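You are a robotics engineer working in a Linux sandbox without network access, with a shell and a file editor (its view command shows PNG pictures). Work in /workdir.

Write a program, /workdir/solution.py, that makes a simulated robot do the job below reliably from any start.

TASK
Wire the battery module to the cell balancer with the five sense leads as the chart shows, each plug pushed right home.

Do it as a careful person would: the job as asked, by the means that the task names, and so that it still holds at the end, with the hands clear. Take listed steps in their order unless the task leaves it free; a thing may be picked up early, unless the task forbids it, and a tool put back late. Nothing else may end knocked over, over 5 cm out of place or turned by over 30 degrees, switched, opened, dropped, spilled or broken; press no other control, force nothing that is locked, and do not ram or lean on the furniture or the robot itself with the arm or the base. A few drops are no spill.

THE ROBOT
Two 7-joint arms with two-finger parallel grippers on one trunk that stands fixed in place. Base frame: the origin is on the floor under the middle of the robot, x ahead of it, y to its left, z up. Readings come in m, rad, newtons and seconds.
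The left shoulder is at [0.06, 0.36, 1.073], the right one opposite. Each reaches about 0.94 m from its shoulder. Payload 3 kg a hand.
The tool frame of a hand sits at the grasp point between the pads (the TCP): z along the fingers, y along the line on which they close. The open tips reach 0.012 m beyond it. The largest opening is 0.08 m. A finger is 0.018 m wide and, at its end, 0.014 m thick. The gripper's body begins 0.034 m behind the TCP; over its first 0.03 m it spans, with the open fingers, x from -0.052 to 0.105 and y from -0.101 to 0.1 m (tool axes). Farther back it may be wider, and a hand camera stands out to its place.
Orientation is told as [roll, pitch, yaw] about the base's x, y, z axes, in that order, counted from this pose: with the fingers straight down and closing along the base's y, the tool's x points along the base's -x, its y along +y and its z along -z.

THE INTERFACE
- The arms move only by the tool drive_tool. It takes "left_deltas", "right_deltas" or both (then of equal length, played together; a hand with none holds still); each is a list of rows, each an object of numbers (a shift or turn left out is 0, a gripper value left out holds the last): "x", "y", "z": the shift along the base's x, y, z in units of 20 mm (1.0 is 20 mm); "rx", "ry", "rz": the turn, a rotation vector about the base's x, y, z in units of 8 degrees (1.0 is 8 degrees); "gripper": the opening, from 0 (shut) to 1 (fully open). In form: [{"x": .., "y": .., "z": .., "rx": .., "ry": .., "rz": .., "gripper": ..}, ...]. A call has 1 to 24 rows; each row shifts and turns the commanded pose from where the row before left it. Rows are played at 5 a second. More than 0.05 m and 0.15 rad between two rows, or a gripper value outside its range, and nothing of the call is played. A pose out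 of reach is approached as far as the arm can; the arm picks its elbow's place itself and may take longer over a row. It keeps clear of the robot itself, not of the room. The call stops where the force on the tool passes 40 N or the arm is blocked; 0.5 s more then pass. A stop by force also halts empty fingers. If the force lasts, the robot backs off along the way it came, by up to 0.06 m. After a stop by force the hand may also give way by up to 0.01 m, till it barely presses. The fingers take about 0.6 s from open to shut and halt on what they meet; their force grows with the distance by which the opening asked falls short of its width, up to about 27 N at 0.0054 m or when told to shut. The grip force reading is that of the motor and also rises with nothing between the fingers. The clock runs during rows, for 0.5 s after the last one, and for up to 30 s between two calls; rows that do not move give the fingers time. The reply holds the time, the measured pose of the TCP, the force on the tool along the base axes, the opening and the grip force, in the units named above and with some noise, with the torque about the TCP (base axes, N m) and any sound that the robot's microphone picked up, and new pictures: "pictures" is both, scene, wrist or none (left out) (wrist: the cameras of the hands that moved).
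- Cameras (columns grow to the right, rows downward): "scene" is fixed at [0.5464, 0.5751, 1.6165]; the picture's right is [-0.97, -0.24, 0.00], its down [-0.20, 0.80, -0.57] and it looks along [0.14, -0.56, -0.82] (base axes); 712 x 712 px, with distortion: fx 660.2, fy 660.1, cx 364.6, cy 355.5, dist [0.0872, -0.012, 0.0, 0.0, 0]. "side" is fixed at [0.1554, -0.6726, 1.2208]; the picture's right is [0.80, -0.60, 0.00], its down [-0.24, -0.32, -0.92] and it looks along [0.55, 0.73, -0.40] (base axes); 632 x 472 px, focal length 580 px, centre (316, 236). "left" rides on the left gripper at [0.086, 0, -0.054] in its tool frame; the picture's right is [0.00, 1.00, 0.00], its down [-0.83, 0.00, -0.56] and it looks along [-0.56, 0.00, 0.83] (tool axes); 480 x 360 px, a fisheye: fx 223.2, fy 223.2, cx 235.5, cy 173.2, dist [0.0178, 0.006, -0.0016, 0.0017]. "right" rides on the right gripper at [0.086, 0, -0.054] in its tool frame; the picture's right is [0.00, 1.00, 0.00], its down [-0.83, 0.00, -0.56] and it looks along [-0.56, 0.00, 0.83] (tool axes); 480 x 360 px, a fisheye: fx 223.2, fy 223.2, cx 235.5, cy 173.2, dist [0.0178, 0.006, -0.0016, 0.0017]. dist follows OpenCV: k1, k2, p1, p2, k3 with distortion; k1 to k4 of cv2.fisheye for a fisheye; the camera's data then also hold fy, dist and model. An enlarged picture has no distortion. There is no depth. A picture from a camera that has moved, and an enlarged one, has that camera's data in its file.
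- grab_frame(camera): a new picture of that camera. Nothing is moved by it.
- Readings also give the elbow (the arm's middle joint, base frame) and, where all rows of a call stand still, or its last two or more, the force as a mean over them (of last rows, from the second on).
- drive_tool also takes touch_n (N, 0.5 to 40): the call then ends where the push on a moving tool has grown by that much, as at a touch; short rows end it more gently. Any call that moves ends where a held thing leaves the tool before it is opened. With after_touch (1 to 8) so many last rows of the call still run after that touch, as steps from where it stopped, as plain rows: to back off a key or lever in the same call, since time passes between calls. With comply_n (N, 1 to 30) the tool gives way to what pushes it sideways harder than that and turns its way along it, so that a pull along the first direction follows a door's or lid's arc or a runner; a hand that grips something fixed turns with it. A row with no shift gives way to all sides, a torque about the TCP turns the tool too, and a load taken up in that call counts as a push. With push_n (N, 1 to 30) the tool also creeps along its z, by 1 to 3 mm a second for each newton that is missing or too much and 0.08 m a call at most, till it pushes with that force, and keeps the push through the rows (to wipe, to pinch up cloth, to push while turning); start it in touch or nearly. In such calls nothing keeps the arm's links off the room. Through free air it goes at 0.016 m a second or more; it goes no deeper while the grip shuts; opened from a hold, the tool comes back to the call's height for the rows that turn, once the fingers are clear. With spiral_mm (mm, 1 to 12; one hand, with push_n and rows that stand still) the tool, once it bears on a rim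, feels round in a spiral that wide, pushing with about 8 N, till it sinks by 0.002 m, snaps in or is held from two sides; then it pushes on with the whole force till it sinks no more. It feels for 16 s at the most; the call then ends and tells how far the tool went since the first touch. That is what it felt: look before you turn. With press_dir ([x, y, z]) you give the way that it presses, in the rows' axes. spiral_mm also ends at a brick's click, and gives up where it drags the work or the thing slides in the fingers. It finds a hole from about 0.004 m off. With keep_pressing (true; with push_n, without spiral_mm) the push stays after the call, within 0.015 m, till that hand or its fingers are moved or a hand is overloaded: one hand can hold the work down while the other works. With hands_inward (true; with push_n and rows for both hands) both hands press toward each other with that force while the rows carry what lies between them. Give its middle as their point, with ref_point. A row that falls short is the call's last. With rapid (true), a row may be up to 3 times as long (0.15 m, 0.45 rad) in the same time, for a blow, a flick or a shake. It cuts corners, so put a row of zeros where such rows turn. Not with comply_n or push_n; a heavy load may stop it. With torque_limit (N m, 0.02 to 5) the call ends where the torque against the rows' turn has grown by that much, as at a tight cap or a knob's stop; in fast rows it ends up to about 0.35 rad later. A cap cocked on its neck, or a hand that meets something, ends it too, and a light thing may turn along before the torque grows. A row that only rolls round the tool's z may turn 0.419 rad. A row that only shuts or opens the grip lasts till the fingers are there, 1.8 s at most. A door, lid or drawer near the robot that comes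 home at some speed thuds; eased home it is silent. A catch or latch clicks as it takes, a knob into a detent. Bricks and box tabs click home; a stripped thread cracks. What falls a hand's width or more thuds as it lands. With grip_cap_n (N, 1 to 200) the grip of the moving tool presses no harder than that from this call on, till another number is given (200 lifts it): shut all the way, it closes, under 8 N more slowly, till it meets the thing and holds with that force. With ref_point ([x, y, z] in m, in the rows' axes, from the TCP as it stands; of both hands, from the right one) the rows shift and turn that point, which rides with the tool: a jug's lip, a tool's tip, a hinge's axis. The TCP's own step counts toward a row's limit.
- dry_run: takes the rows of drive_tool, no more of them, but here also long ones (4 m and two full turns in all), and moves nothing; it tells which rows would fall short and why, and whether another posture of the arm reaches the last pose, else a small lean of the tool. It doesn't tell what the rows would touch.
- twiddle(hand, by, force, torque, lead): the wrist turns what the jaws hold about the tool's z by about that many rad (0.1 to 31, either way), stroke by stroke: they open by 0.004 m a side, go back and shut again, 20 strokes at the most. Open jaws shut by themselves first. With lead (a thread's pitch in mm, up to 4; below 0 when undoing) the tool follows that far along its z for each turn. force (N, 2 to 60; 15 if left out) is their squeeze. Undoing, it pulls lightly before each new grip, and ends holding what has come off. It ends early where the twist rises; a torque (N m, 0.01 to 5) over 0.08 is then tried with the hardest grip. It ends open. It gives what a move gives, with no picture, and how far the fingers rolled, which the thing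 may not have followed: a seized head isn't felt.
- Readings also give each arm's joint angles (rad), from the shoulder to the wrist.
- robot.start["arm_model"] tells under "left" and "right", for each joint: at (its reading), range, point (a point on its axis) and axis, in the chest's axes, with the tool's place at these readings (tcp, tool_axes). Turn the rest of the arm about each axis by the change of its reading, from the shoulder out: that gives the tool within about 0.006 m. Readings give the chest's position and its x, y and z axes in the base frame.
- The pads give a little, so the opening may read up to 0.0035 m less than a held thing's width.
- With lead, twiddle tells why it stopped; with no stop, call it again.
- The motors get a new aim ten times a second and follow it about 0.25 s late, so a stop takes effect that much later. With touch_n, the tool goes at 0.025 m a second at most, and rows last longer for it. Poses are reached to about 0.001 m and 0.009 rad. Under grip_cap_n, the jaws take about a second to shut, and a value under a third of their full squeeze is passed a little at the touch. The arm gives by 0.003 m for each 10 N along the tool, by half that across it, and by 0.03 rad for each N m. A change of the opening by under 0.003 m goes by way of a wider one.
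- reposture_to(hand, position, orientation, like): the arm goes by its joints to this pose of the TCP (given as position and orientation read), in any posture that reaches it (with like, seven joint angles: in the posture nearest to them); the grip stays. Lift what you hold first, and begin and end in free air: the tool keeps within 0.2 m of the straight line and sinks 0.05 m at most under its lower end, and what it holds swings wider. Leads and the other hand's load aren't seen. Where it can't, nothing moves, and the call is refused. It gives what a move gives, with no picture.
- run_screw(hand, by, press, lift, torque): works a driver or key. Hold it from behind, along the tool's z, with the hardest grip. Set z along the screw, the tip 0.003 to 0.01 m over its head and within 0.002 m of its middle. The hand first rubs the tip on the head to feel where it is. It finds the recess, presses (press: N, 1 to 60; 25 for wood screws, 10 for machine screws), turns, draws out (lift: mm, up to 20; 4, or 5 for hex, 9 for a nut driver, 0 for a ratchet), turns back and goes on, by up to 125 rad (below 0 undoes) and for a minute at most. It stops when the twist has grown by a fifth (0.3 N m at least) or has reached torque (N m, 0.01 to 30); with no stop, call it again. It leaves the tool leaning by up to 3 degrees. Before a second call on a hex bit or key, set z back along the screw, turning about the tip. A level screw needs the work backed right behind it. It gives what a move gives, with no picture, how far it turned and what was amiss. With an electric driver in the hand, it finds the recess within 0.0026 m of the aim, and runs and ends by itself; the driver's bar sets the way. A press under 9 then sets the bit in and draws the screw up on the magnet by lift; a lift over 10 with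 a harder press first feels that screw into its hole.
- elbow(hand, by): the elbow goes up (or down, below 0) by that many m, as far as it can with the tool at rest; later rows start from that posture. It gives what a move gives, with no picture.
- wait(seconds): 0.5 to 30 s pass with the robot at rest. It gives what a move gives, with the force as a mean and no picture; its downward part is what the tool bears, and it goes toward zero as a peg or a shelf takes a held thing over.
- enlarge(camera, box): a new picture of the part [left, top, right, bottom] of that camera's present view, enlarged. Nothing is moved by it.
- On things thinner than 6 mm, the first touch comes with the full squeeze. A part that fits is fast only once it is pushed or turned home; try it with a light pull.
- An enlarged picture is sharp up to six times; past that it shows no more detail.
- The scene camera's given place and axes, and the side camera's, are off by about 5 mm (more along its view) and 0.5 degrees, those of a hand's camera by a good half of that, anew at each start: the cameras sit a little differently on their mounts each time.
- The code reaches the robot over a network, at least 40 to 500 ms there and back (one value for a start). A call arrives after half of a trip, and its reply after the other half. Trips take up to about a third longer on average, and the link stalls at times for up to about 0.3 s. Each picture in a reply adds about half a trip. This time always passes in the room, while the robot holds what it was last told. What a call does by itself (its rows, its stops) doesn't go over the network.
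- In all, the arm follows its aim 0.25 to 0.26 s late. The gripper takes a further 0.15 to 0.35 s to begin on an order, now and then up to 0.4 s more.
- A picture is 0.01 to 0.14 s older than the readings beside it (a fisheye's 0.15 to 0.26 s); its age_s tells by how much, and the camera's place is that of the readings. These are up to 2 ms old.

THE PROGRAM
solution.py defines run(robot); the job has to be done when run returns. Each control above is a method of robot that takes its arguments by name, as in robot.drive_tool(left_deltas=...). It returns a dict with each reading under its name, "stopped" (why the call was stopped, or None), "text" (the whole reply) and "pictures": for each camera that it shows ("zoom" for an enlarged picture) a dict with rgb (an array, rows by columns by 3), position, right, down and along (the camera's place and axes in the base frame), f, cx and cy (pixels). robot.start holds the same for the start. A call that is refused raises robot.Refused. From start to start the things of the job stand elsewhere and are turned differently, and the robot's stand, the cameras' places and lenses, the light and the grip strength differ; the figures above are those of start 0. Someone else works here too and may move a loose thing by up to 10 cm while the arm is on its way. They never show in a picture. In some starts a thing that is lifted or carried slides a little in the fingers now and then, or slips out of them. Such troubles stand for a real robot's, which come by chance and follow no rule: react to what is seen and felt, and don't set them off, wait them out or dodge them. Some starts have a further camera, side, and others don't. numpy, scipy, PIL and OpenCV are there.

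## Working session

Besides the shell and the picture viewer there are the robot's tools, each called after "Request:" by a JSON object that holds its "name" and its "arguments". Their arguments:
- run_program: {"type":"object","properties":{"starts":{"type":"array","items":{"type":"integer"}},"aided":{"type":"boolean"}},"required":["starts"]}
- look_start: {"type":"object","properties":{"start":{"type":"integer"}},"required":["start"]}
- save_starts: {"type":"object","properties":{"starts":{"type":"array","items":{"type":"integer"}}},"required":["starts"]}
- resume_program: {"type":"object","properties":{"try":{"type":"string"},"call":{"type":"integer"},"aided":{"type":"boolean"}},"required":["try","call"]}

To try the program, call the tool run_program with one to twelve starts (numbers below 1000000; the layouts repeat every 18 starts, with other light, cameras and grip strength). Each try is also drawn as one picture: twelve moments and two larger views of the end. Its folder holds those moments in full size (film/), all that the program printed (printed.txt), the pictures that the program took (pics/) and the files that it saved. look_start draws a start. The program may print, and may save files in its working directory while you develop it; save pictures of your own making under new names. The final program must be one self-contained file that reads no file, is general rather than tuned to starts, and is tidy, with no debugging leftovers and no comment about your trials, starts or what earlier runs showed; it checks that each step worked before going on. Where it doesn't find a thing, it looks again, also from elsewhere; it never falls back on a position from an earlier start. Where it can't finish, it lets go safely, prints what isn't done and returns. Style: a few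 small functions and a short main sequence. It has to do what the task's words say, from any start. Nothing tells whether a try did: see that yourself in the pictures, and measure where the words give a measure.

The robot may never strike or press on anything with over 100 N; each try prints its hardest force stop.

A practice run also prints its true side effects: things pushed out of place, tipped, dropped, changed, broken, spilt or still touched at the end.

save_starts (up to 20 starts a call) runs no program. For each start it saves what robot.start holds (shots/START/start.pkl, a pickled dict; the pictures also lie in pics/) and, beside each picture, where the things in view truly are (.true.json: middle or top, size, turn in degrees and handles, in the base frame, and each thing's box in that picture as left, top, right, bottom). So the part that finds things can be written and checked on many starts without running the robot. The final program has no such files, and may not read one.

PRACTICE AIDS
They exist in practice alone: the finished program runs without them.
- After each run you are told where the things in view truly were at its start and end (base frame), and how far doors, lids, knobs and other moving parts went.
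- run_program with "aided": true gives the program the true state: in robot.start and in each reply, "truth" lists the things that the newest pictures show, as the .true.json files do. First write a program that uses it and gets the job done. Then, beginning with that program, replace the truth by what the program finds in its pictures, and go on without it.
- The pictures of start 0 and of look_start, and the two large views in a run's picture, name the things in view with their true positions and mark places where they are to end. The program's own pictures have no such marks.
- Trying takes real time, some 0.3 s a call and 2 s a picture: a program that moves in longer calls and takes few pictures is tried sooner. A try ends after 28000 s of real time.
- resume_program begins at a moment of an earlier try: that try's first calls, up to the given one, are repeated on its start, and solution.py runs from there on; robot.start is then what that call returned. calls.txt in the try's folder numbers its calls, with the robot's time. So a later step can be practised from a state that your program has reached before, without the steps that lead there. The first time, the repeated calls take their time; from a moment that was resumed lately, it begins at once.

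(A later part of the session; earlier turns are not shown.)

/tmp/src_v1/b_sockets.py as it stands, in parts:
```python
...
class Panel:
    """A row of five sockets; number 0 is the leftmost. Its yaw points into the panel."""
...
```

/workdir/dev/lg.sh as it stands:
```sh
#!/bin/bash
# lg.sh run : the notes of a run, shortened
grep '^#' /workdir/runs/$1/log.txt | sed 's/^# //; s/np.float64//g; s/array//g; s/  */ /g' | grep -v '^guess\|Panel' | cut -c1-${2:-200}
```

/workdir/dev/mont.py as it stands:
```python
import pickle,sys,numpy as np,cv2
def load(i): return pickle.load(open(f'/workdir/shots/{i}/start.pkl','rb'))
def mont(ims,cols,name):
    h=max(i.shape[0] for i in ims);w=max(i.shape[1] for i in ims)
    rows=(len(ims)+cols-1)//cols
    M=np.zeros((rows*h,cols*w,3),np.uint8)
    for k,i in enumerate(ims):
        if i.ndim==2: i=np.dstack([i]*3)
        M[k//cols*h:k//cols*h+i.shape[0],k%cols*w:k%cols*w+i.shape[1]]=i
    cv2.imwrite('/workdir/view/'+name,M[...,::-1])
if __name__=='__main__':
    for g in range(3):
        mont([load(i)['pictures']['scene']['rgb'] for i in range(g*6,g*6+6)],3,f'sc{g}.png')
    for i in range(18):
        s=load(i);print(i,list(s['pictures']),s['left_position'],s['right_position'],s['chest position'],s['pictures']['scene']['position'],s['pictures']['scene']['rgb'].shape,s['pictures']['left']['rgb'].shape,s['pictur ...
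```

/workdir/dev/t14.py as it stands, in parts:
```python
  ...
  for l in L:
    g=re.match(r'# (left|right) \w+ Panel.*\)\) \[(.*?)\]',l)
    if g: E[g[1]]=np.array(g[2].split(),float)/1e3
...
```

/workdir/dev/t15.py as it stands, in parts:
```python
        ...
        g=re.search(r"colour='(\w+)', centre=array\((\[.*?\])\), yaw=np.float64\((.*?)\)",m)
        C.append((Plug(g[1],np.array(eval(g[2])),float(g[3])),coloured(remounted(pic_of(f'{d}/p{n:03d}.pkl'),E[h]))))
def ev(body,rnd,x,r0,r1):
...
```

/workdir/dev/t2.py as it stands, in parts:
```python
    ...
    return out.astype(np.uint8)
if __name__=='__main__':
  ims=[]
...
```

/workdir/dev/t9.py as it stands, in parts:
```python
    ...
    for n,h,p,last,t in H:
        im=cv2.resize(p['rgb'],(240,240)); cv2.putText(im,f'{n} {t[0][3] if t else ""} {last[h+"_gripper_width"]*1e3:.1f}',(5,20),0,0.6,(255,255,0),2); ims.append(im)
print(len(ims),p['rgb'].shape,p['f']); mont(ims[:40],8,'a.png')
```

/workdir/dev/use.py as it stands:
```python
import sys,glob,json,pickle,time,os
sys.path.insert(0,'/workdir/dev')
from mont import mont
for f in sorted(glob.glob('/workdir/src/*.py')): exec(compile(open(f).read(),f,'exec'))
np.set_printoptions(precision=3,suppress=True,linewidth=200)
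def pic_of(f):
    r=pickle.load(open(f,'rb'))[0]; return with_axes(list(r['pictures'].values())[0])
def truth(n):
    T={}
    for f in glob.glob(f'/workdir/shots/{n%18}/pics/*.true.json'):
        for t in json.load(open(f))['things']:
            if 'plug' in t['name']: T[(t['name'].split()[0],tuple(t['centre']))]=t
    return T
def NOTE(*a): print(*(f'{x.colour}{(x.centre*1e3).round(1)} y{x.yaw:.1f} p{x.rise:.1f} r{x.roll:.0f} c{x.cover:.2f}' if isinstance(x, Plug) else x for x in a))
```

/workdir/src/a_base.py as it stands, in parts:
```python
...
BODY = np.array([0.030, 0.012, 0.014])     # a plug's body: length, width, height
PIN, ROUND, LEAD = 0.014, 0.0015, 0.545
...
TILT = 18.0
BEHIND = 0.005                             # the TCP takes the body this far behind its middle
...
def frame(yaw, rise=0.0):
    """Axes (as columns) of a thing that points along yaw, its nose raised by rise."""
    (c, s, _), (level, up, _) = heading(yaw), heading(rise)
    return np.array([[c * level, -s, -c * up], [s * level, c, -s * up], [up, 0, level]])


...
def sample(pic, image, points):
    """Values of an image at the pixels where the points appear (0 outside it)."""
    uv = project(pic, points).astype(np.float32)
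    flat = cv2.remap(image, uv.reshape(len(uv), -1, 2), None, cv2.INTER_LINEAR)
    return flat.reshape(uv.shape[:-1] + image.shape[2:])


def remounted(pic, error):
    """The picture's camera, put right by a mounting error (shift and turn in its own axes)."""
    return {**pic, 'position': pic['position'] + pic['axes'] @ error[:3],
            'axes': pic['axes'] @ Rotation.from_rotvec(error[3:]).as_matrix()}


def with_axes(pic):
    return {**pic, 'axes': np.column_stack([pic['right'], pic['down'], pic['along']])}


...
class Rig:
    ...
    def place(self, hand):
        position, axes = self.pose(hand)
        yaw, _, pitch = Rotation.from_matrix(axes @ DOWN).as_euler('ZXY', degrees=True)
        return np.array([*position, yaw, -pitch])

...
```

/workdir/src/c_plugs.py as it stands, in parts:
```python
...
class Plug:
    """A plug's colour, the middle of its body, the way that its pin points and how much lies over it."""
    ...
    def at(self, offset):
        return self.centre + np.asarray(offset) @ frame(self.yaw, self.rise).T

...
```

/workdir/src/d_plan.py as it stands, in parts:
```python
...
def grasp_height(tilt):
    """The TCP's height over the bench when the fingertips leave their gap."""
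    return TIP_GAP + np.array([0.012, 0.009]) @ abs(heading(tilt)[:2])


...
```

```bash
cd /workdir && dev/lg.sh 011_start48 150 | grep -v '^truth\|^gap' | head -110
```

```text
ends m0(131,110,90)0 b0(134,-129,-91)0 m1(191,51,89)15 b1(201,-186,-90)0 m2(89,169,96)0 b2(29,-67,-82)X m3(210,30,82)0 b3(189,-198,-105)0 m4(165,138,1
STEP ('balancer', 4) shift right (0, 0, 0.004) (False,)
pin red[ 738.6 -137.7 744.9] y-80.1 p0.4 r1 c0.00 [0.1008 0.2497 0.1008]
true [([0.736, -0.14, 0.747], -170.0, 90)]
ends m0(131,110,90)0 b0(134,-129,-92)0/0.03 m1(191,52,89)28 b1(201,-186,-90)0 m2(89,169,95)0 b2(30,-67,-83)X m3(210,30,83)0 b3(189,-198,-106)0 m4(166,
STEP ('module', 2) shift left (0, 18.0, -0.005) (True,)
pin yellow[686.9 496.4 745.3] y96.0 p-1.0 r-1 c0.00 [0.0998 0.1003 0.2455]
true [([0.686, 0.498, 0.747], -174.0, 90)]
haul [([ 0.5529, 0.0683, 1.2062, 70. , 0. ]), ([ 0.5529, 0.2183, 1.2062, 70. , 0. ])] [0.6716 0.0331 0.7456]
ends m0(131,109,89)0 b0(134,-129,-94)c m1(191,51,89)28 b1(201,-186,-90)0 m2(121,132,58)0 b2(112,-31,-58)X m3(210,30,83)0 b3(190,-198,-105)0 m4(166,140
STEP ('balancer', 0) shift right (0, 0, 0.011) (False,)
pin black[640. -23.8 744.1] y-90.8 p-0.4 r-3 c0.00 [0.1678 0.2549 0.1678]
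true [([0.638, -0.025, 0.747], 179.0, 90)]
ends m0(131,108,89)0 b0(161,-71,-66)0 m1(191,51,89)28 b1(201,-186,-90)0 m2(122,132,56)0 b2(100,-22,-83)28 m3(210,30,82)0 b3(190,-198,-105)0 m4(166,141
STEP ('balancer', 0) plug_in left (0, 18.0, -0.005) ()
pin black[609.7 33.9 745.3] y-66.5 p2.2 r-2 c0.00 [0.1507 0.2814 0.1509]
true [([0.612, 0.032, 0.747], -156.0, 90)]
spoil 10
depth [-11.0791 -1.6424 3.3017 0.3214 -0.1237] False
regrip
depth2 [ 8.6209 -0.4424 -0.9983 -0.1591 0.3919] False
TROUBLE the plug is not in the fingers as it should be
ends m0(131,107,87)0 b0(28,-17,-168)c m1(191,51,89)15 b1(202,-186,-90)0 m2(122,131,54)0 b2(99,-23,-82)28 m3(210,29,82)0 b3(190,-198,-106)0 m4(166,139,
STEP ('balancer', 0) shift left (180, 27, 0.011) (False,)
pin black[769. 84. 777.5] y-167.8 p0.0 r0 c0.00 [1. 1. 1.]
true [([0.747, 0.091, 0.747], -75.0, 90)]
TROUBLE the plug is no longer where it was
ends m0(131,108,88)0 b0(28,-17,-166)c m1(191,51,89)15 b1(201,-186,-90)0 m2(122,132,54)0 b2(99,-22,-82)28 m3(210,30,82)0 b3(189,-198,-105)0 m4(166,140,
STEP ('balancer', 0) shift left (180, 27, 0.011) (False,)
pin black[768.8 84.1 777.5] y-165.6 p0.0 r0 c0.00 [1. 1. 1.]
true [([0.747, 0.091, 0.747], -75.0, 90)]
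TROUBLE the plug is no longer where it was
ends m0(131,108,88)0 m1(191,51,89)15 b1(202,-186,-90)0 m2(122,132,54)0 b2(100,-23,-82)28 m3(210,30,82)0 b3(190,-198,-106)0 m4(166,140,121)0/0.10 b4(12
STEP ('balancer', 1) plug_in right (0, 18.0, -0.005) ()
pin white[ 526.3 -120.1 752.8] y-90.8 p27.2 r-63 c0.00 [0.193 0.1827 0.1801]
true [([0.57, -0.123, 0.747], 180.0, 90)]
spoil -10
TROUBLE the plug is not in the fingers as it should be
ends m0(131,108,88)0 b0(28,-16,-167)c m1(191,51,89)15 b1(201,-186,-90)0 m2(122,132,54)0 b2(99,-22,-82)28 m3(210,30,82)0 b3(189,-198,-105)0 m4(166,140,
STEP ('balancer', 0) shift left (180, 27, 0.011) (False,)
pin black[769.1 86.1 777.5] y-167.1 p0.0 r0 c0.00 [1. 1. 1.]
true [([0.747, 0.091, 0.747], -75.0, 90)]
TROUBLE the plug is no longer where it was
ends m0(131,108,88)0 m1(191,51,88)15 b1(201,-186,-90)0 m2(122,132,54)0 b2(99,-23,-82)28 m3(210,29,82)0 b3(189,-198,-106)0 m4(166,140,120)0/0.11 b4(122
STEP ('balancer', 2) plug_in right (28, 18.0, -0.005) ()
pin yellow[674.6 1.5 746. ] y-83.7 p-0.2 r-15 c0.00 [0.0948 0.1243 0.0949]
true [([0.672, 0.0, 0.748], -174.0, 90)]
spoil -16
depth [-18.2253 -2.859 4.3901 0.2566 -0.181 ] False
TROUBLE the plug did not go home
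ends m0(131,108,86)0 m1(190,52,91)28 b1(201,-186,-90)0 m2(125,125,52)0 b2(140,-9,-24)0 m3(196,32,87)0 b3(190,-198,-106)0 m4(166,141,121)0/0.14 b4(122,
STEP ('module', 3) plug_in left (0, 18.0, -0.005) ()
pin blue[577.5 318.8 745.4] y84.5 p-1.2 r-1 c0.00 [0.1164 0.1244 0.1499]
true [([0.577, 0.32, 0.747], 174.0, 90)]
spoil 10
depth [-2.411 -1.2056 5.1723 0.1851 -1.3244] False
soft
depth2 [ 3.989 -0.4056 0.8723 -0.2254 -1.0977] True
ends m0(131,108,86)0 m1(190,52,90)28 b1(201,-186,-90)0 m2(125,120,39)0 b2(130,-28,-40)0 b3(187,-157,-94)0 m4(166,142,121)0 b4(122,-45,-95)0
STEP ('module', 4) plug_in left (0, 18.0, -0.005) ()
pin red[607. 388.9 745.9] y119.9 p-1.6 r-1 c0.00 [0.102 0.102 0.2508]
true [([0.606, 0.39, 0.747], -150.0, 89)]
spoil -10
depth [-13.7084 -2.6056 7.0723 0.3417 -0.582 ] False
TROUBLE the plug did not go home
ends m0(131,108,85)0 b0(30,-19,-178)c m1(190,53,95)0 b1(201,-186,-91)0 m2(97,111,161)c b2(130,-28,-41)0 b3(186,-152,-94)0 m4(114,20,33)0 b4(132,-46,-1
STEP ('module', 2) shift left (180, 18, 0.004) (False,)
pin yellow[675.8 436.5 745. ] y162.5 p0.1 r-89 c0.01 [0.1852 0.172 0.1358]
true [([0.675, 0.438, 0.746], -102.0, 90)]
ends m0(131,108,93)0 m1(191,54,91)0 b1(201,-186,-90)0 m2(156,141,59)0 b2(130,-28,-41)0 b3(186,-152,-94)0 m4(130,26,53)0 b4(133,-46,-101)0
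STEP ('module', 2) plug_in left (0, 18.0, -0.005) ()
pin yellow[619.9 467.9 745.4] y58.2 p-1.7 r-1 c0.00 [0.0979 0.0979 0.2527]
true [([0.62, 0.469, 0.747], 148.0, 88)]
spoil -16
depth [-14.1137 -3.5056 3.9723 -0.1457 -0.2956] False
TROUBLE the plug did not go home
ends m0(132,107,93)0 m1(192,52,82)0 b1(201,-186,-91)0 m2(114,42,27)0 b2(130,-28,-41)0 b3(186,-152,-94)0 m4(133,27,53)0 b4(133,-46,-101)0
STEP ('balancer', 1) plug_in right (0, 18.0, -0.005) ()
pin white[ 526.8 -119.1 753.6] y-92.4 p28.3 r-66 c0.00 [0.2112 0.1954 0.1931]
true [([0.57, -0.123, 0.747], 179.0, 90)]
spoil 10
TROUBLE the plug is not in the fingers as it should be
ends m0(132,107,92)0 m1(192,52,82)0 b1(201,-186,-91)0 m2(114,42,28)0 b2(131,-28,-41)0 b3(186,-152,-94)0 m4(133,27,53)0 b4(133,-46,-101)0
STEP ('module', 4) plug_in left (0, 18.0, -0.005) ()
pin red[638.7 273.5 749.9] y38.9 p-10.1 r2 c0.00 [0.1194 0.1233 0.2147]
true [([0.64, 0.275, 0.75], 128.0, 76)]
spoil -10
depth [-1.4084 -0.1056 -3.1277 -0.6068 -4.306 ] True
ends m0(131,108,92)0 b0(31,-19,-173)c m1(191,52,82)0 b1(201,-186,-91)0 m2(74,27,130)c b2(130,-28,-42)0 b3(186,-150,-94)0 b4(133,-46,-107)0
STEP ('module', 2) shift left (195, 18, 0.004) (False,)
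pin yellow[698.2 352.6 745.2] y129.7 p-0.4 r-0 c0.00 [0.139 0.1387 0.1526]
true [([0.697, 0.355, 0.747], 39.0, 90)]
ends m0(131,107,93)0 m1(192,52,82)0 b1(201,-186,-91)0 b2(130,-28,-43)0 b3(186,-150,-94)0 b4(133,-46,-106)0
STEP ('module', 1) plug_in left (0, 18.0, -0.005) ()
pin white[527. 424.9 749.2] y93.6 p26.6 r-32 c0.00 [0.3208 0.3055 0.3031]
true [([0.582, 0.42, 0.747], 172.0, 90)]
TROUBLE the plug is no longer where it was
ends m0(131,107,92)0 m1(192,52,82)0 b1(201,-186,-91)0 b2(131,-28,-43)0 b3(186,-150,-94)0 b4(133,-46,-107)0
STEP ('module', 0) plug_in left (0, 18.0, -0.005) ()
pin black[645. 515. 745.] y92.4 p1.3 r-1 c0.00 [0.1372 0.1372 0.2678]
true [([0.644, 0.516, 0.747], -178.0, 90)]
spoil -16
depth [-15.7189 -2.5056 4.4723 0.5019 -0.181 ] False
TROUBLE the plug did not go home
ends m0(120,43,33)0 m1(192,52,81)0 b1(201,-186,-91)0 b2(130,-28,-43)0 b3(186,-150,-94)0 b4(133,-46,-106)0
STEP ('balancer', 3) plug_in right (0, 18.0, -0.005) ()
pin blue[ 588.9 -166.8 744.4] y-93.7 p-0.0 r0 c0.00 [0.1012 0.2473 0.1011]
true [([0.586, -0.168, 0.747], 176.0, 90)]
spoil 10
depth [-5.0507 -0.059 5.9901 -0.2296 -1.0369] False
```

```bash
cd /workdir/dev && cat > held.py <<'E'
from use import *
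import ast,re
def errors(L):
    E={}
    for l in L:
        g=re.match(r'# (left|right) \w+ Panel.*\)\) \[(.*?)\]',l)
        if g: E[g[1]]=np.array(g[2].split(),float)/1e3
    return E
def held(d,first=True):
    L=open(d+'/log.txt').read().split('\n'); out=[]; E=errors(L); fresh=True
    for l,m in zip(L,L[1:]):
        if l.startswith('# STEP'): fresh=True
        if ' enlarge ' in l and m.startswith('# truth'):
            n=int(l.split()[0]); h=l.split()[2]; r,last=pickle.load(open(f'{d}/p{n:03d}.pkl','rb'))
            if fresh or not first: out.append((n,h,remounted(with_axes(r['pictures']['zoom']),E[h]),last,ast.literal_eval(m[8:])))
            fresh=False
    return out
if __name__=='__main__':
    ims=[]
    for d in sys.argv[1:]:
        for n,h,p,last,t in held('/workdir/runs/'+d):
            im=cv2.resize(p['rgb'][60:330,140:340],(240,324)); cv2.putText(im,f'{n} {t[0][3] if t else ""} {last[h+"_gripper_width"]*1e3:.1f}',(5,20),0,0.6,(255,255,0),2); ims.append(im)
    print(len(ims)); mont(ims[:24],8,'a.png')
E
python3 held.py 011_start52 011_start48
```

```text
23
```

View /workdir/view/a.png

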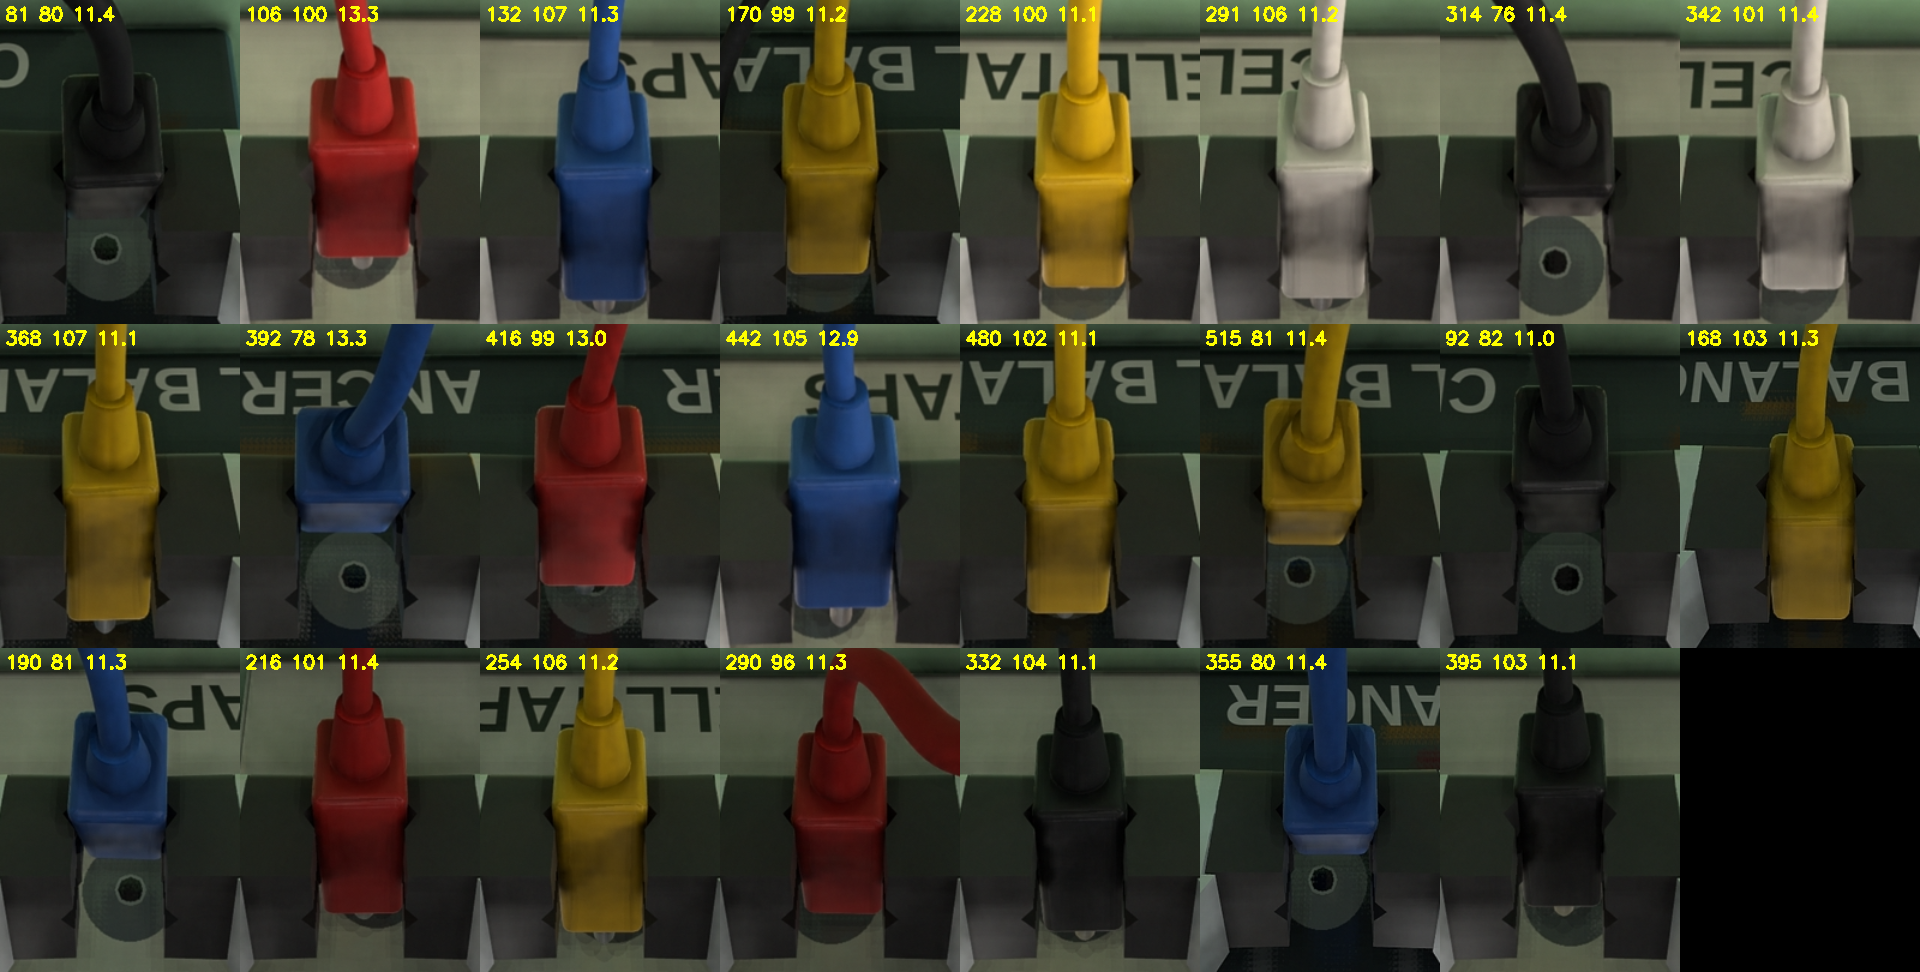

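```bash
cd /workdir/dev && cat > t16.py <<'E'
from held import *
def held_plug(pic, place, width, dbg=None):
    """The plug in the fingers, from its edges that run across the hand camera's picture."""
    usual = Plug('', place[:3], place[3], place[4] - TILT)
    usual.centre = usual.at([BEHIND, 0, BODY[2] / 2 - grasp_height(TILT)])
    eye = (pic['position'] - usual.centre) @ frame(usual.yaw, usual.rise)
    slopes, across = np.radians(np.arange(-40, -5, 0.05)), np.linspace(-0.045, 0.045, 31)
    rays = np.stack(np.broadcast_arrays(np.cos(slopes)[:, None], across - eye[1] / 0.1, np.sin(slopes)[:, None]), -1)
    strip = sample(pic, np.log(cv2.GaussianBlur(pic['rgb'].astype(np.float32), (0, 0), 1) + 15), usual.at(eye + 0.1 * rays))
    steps = np.linalg.norm(ndimage.gaussian_filter(strip, (3, 1, 0), order=(1, 0, 0)), axis=-1)
    edge = np.tanh(np.percentile(steps, 25, axis=1) / K)
    wide = np.tanh(np.minimum(steps[:, :3].mean(1), steps[:, -3:].mean(1)) / K)
    ahead, up, rise = np.meshgrid(np.arange(-6, 7, 2) / 1e3, np.arange(-8, 8, 0.2) / 1e3, np.radians(np.arange(-22, 22, 0.5)))
    half = np.array([BODY[0], BODY[2] if width < 0.012 else BODY[1]]) / 2
    def slope(x, z, r):
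        x, z = (half - ROUND) * [x, z]
        dx, dz = ahead + x * np.cos(rise) - z * np.sin(rise) - eye[0], up + x * np.sin(rise) + z * np.cos(rise) - eye[2]
        return np.arctan2(dz, dx) + r * ROUND / np.hypot(dx, dz)
    bottom, crease, nose = slope(-1, -1, -1), slope(-1, 1, CR), slope(1, 1, 1)
    nose = np.maximum(nose, slope(-1, 1, 1))
    total = np.cumsum(edge.clip(0.3) - 0.3) * 0.05
    score = (W[0]*np.interp(bottom, slopes, wide) + W[1]*np.interp(crease, slopes, edge) + np.interp(nose, slopes, edge)
             - W[2] * (np.interp(nose - 0.008, slopes, total) - np.interp(crease + 0.015, slopes, total)).clip(0)
             - (ahead / 0.008) ** 2 - (up / 0.016) ** 2 - (rise / 0.8) ** 2)
    i = np.unravel_index(score.argmax(), score.shape)
    if dbg is not None:
        im = (np.exp(strip) - 15).clip(0, 255).astype(np.uint8); im = cv2.resize(im, (60, len(slopes)))
        pl = np.zeros((len(slopes), 60, 3), np.uint8)
        for k in range(len(slopes)): pl[k, :int(edge[k] * 29)] = 255; pl[k, 30:30 + int(wide[k] * 29)] = 160
        for s in (bottom, crease, nose): pl[min(np.searchsorted(slopes, s[i]),len(slopes)-1), :] = (255, 0, 0)
        dbg.append(np.hstack([im, pl]))
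    return Plug('', usual.at([ahead[i], 0, up[i]]), usual.yaw, usual.rise + np.degrees(rise[i])), score[i], usual
K=0.01; CR=0.6; W=(0.7,0.7,1)
def place_of(last,h):
    R=Rotation.from_euler('xyz',last[h+'_orientation']); yaw,_,pitch=R.as_euler('ZXY',degrees=True); return np.array([*last[h+'_position'],yaw,-pitch])
if __name__=='__main__':
  dbg=[]
  for d in ('011_start52','011_start48','010_start45','010_start52'):
    for n,h,p,last,t in held('/workdir/runs/'+d,d[:3]=='011'):
        pl=place_of(last,h)
        if not t or abs(pl[3])>3 or pl[0]>0.735: continue
        f,s,u=held_plug(p,pl,last[h+'_gripper_width'],dbg)
        print(d[-2:],n,h[0],t[0][0],f'rise {f.rise:5.1f} true {t[0][3]-90:3d} err {f.rise-t[0][3]+90:5.1f}',((f.at([.002,0,0])-t[0][1])*1e3).round(1),round(s,2))
  mont(dbg[:32],16,'a.png')
E
python3 t16.py
```

```text
52 81 r bla rise -19.6 true -10 err  -9.6 [ 3.4 -0.2 -5. ] 2.1
52 106 l red rise -14.5 true  10 err -24.5 [-0.9 -0.5  4.4] 2.18
52 132 l blu rise  -6.5 true  17 err -23.5 [-0.7 -0.   2.1] 1.92
52 170 r yel rise -17.7 true   9 err -26.7 [ -2.1  -0.1 -10.9] 2.0
52 228 l yel rise -10.0 true  10 err -20.0 [ 0.5 -0.5  1.7] 2.08
52 291 l whi rise  -6.2 true  16 err -22.2 [-1.3  0.3  3.1] 2.02
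52 314 l bla rise -14.4 true -14 err  -0.4 [ 3.4  0.4 -2.2] 2.28
52 342 l whi rise  -8.1 true  11 err -19.1 [1.4 0.3 1.7] 2.0
52 368 r yel rise -17.5 true  17 err -34.5 [ -1.8   0.1 -12.8] 2.01
52 392 r blu rise -13.8 true -12 err  -1.8 [ 3.   0.5 -2.2] 2.15
52 416 r red rise -14.2 true   9 err -23.2 [-0.1 -0.2  3.2] 2.12
52 442 l blu rise  -7.5 true  15 err -22.5 [-1.  -0.3  3.1] 2.1
52 480 r yel rise -19.5 true  12 err -31.5 [-2.1 -0.3  2.3] 1.91
52 515 r yel rise -13.3 true  -9 err  -4.3 [ 2.7  0.5 -2.4] 2.17
48 92 l bla rise  -8.3 true  -8 err  -0.3 [ 1.2  0.1 -2. ] 2.11
48 168 r yel rise -14.9 true  13 err -27.9 [ -3.7  -0.1 -11.8] 2.2
48 190 l blu rise -18.5 true  -9 err  -9.5 [ 3.4 -0.5 -5.3] 2.06
48 216 l red rise -13.6 true  11 err -24.6 [-0.3 -0.2  3.7] 2.17
48 254 l yel rise -17.9 true  16 err -33.9 [-1.2  0.1  2.7] 2.04
48 290 l red rise -19.8 true   6 err -25.8 [-2.  -0.6 -8.1] 1.89
48 332 l bla rise -16.9 true  14 err -30.9 [-3.  -0.7  3.1] 1.89
48 355 r blu rise -11.5 true -10 err  -1.5 [ 2.3  0.  -2.6] 2.32
48 395 l bla rise -14.6 true  13 err -27.6 [-1.   0.4  3.7] 1.99
45 46 r bla rise -15.4 true   0 err -15.4 [ 0.6  0.2 -6.3] 2.07
45 66 r whi rise -12.9 true   0 err -12.9 [ 0.8  0.1 -5.5] 2.08
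45 86 r yel rise -12.9 true  -6 err  -6.9 [ 0.4  0.1 -3.5] 2.28
45 108 r blu rise -17.8 true   0 err -17.8 [-0.4 -0.4 -5.3] 2.09
45 126 r red rise -14.3 true  -1 err -13.3 [ 0.5 -0.  -6.2] 2.21
45 146 r yel rise -16.7 true   1 err -17.7 [-0.6 -0.2 -7.1] 2.03
45 164 l blu rise -15.9 true   0 err -15.9 [-1.7  0.5  5.6] 2.07
45 184 l yel rise -16.2 true   0 err -16.2 [ 0.2  0.2 -3.2] 2.18
45 203 l whi rise -16.4 true  -1 err -15.4 [ 1.3  0.  -2.4] 2.18
45 220 l bla rise -17.6 true   0 err -17.6 [-2.2  0.2  6.5] 2.05
52 68 r bla rise  -7.2 true   0 err  -7.2 [-1.4 -0.  -5.7] 2.07
52 86 r yel rise -15.3 true   0 err -15.3 [-0.9  0.1 -8.8] 2.09
52 105 r whi rise -12.7 true  -8 err  -4.7 [-2.4 -0.1 -6.8] 2.29
52 129 r red rise  -6.9 true   0 err  -6.9 [-2.4  0.  -4.1] 2.09
52 148 r blu rise  -8.2 true   0 err  -8.2 [-1.3  0.  -4.5] 2.07
52 179 r whi rise -11.3 true -13 err   1.7 [ 1.  -0.2 -3.2] 2.23
52 217 l red rise -15.9 true   0 err -15.9 [-3.9 -0.5  3.2] 2.19
52 272 l whi rise -16.1 true  -1 err -15.1 [ 2.6  0.3 -6.6] 2.16
```

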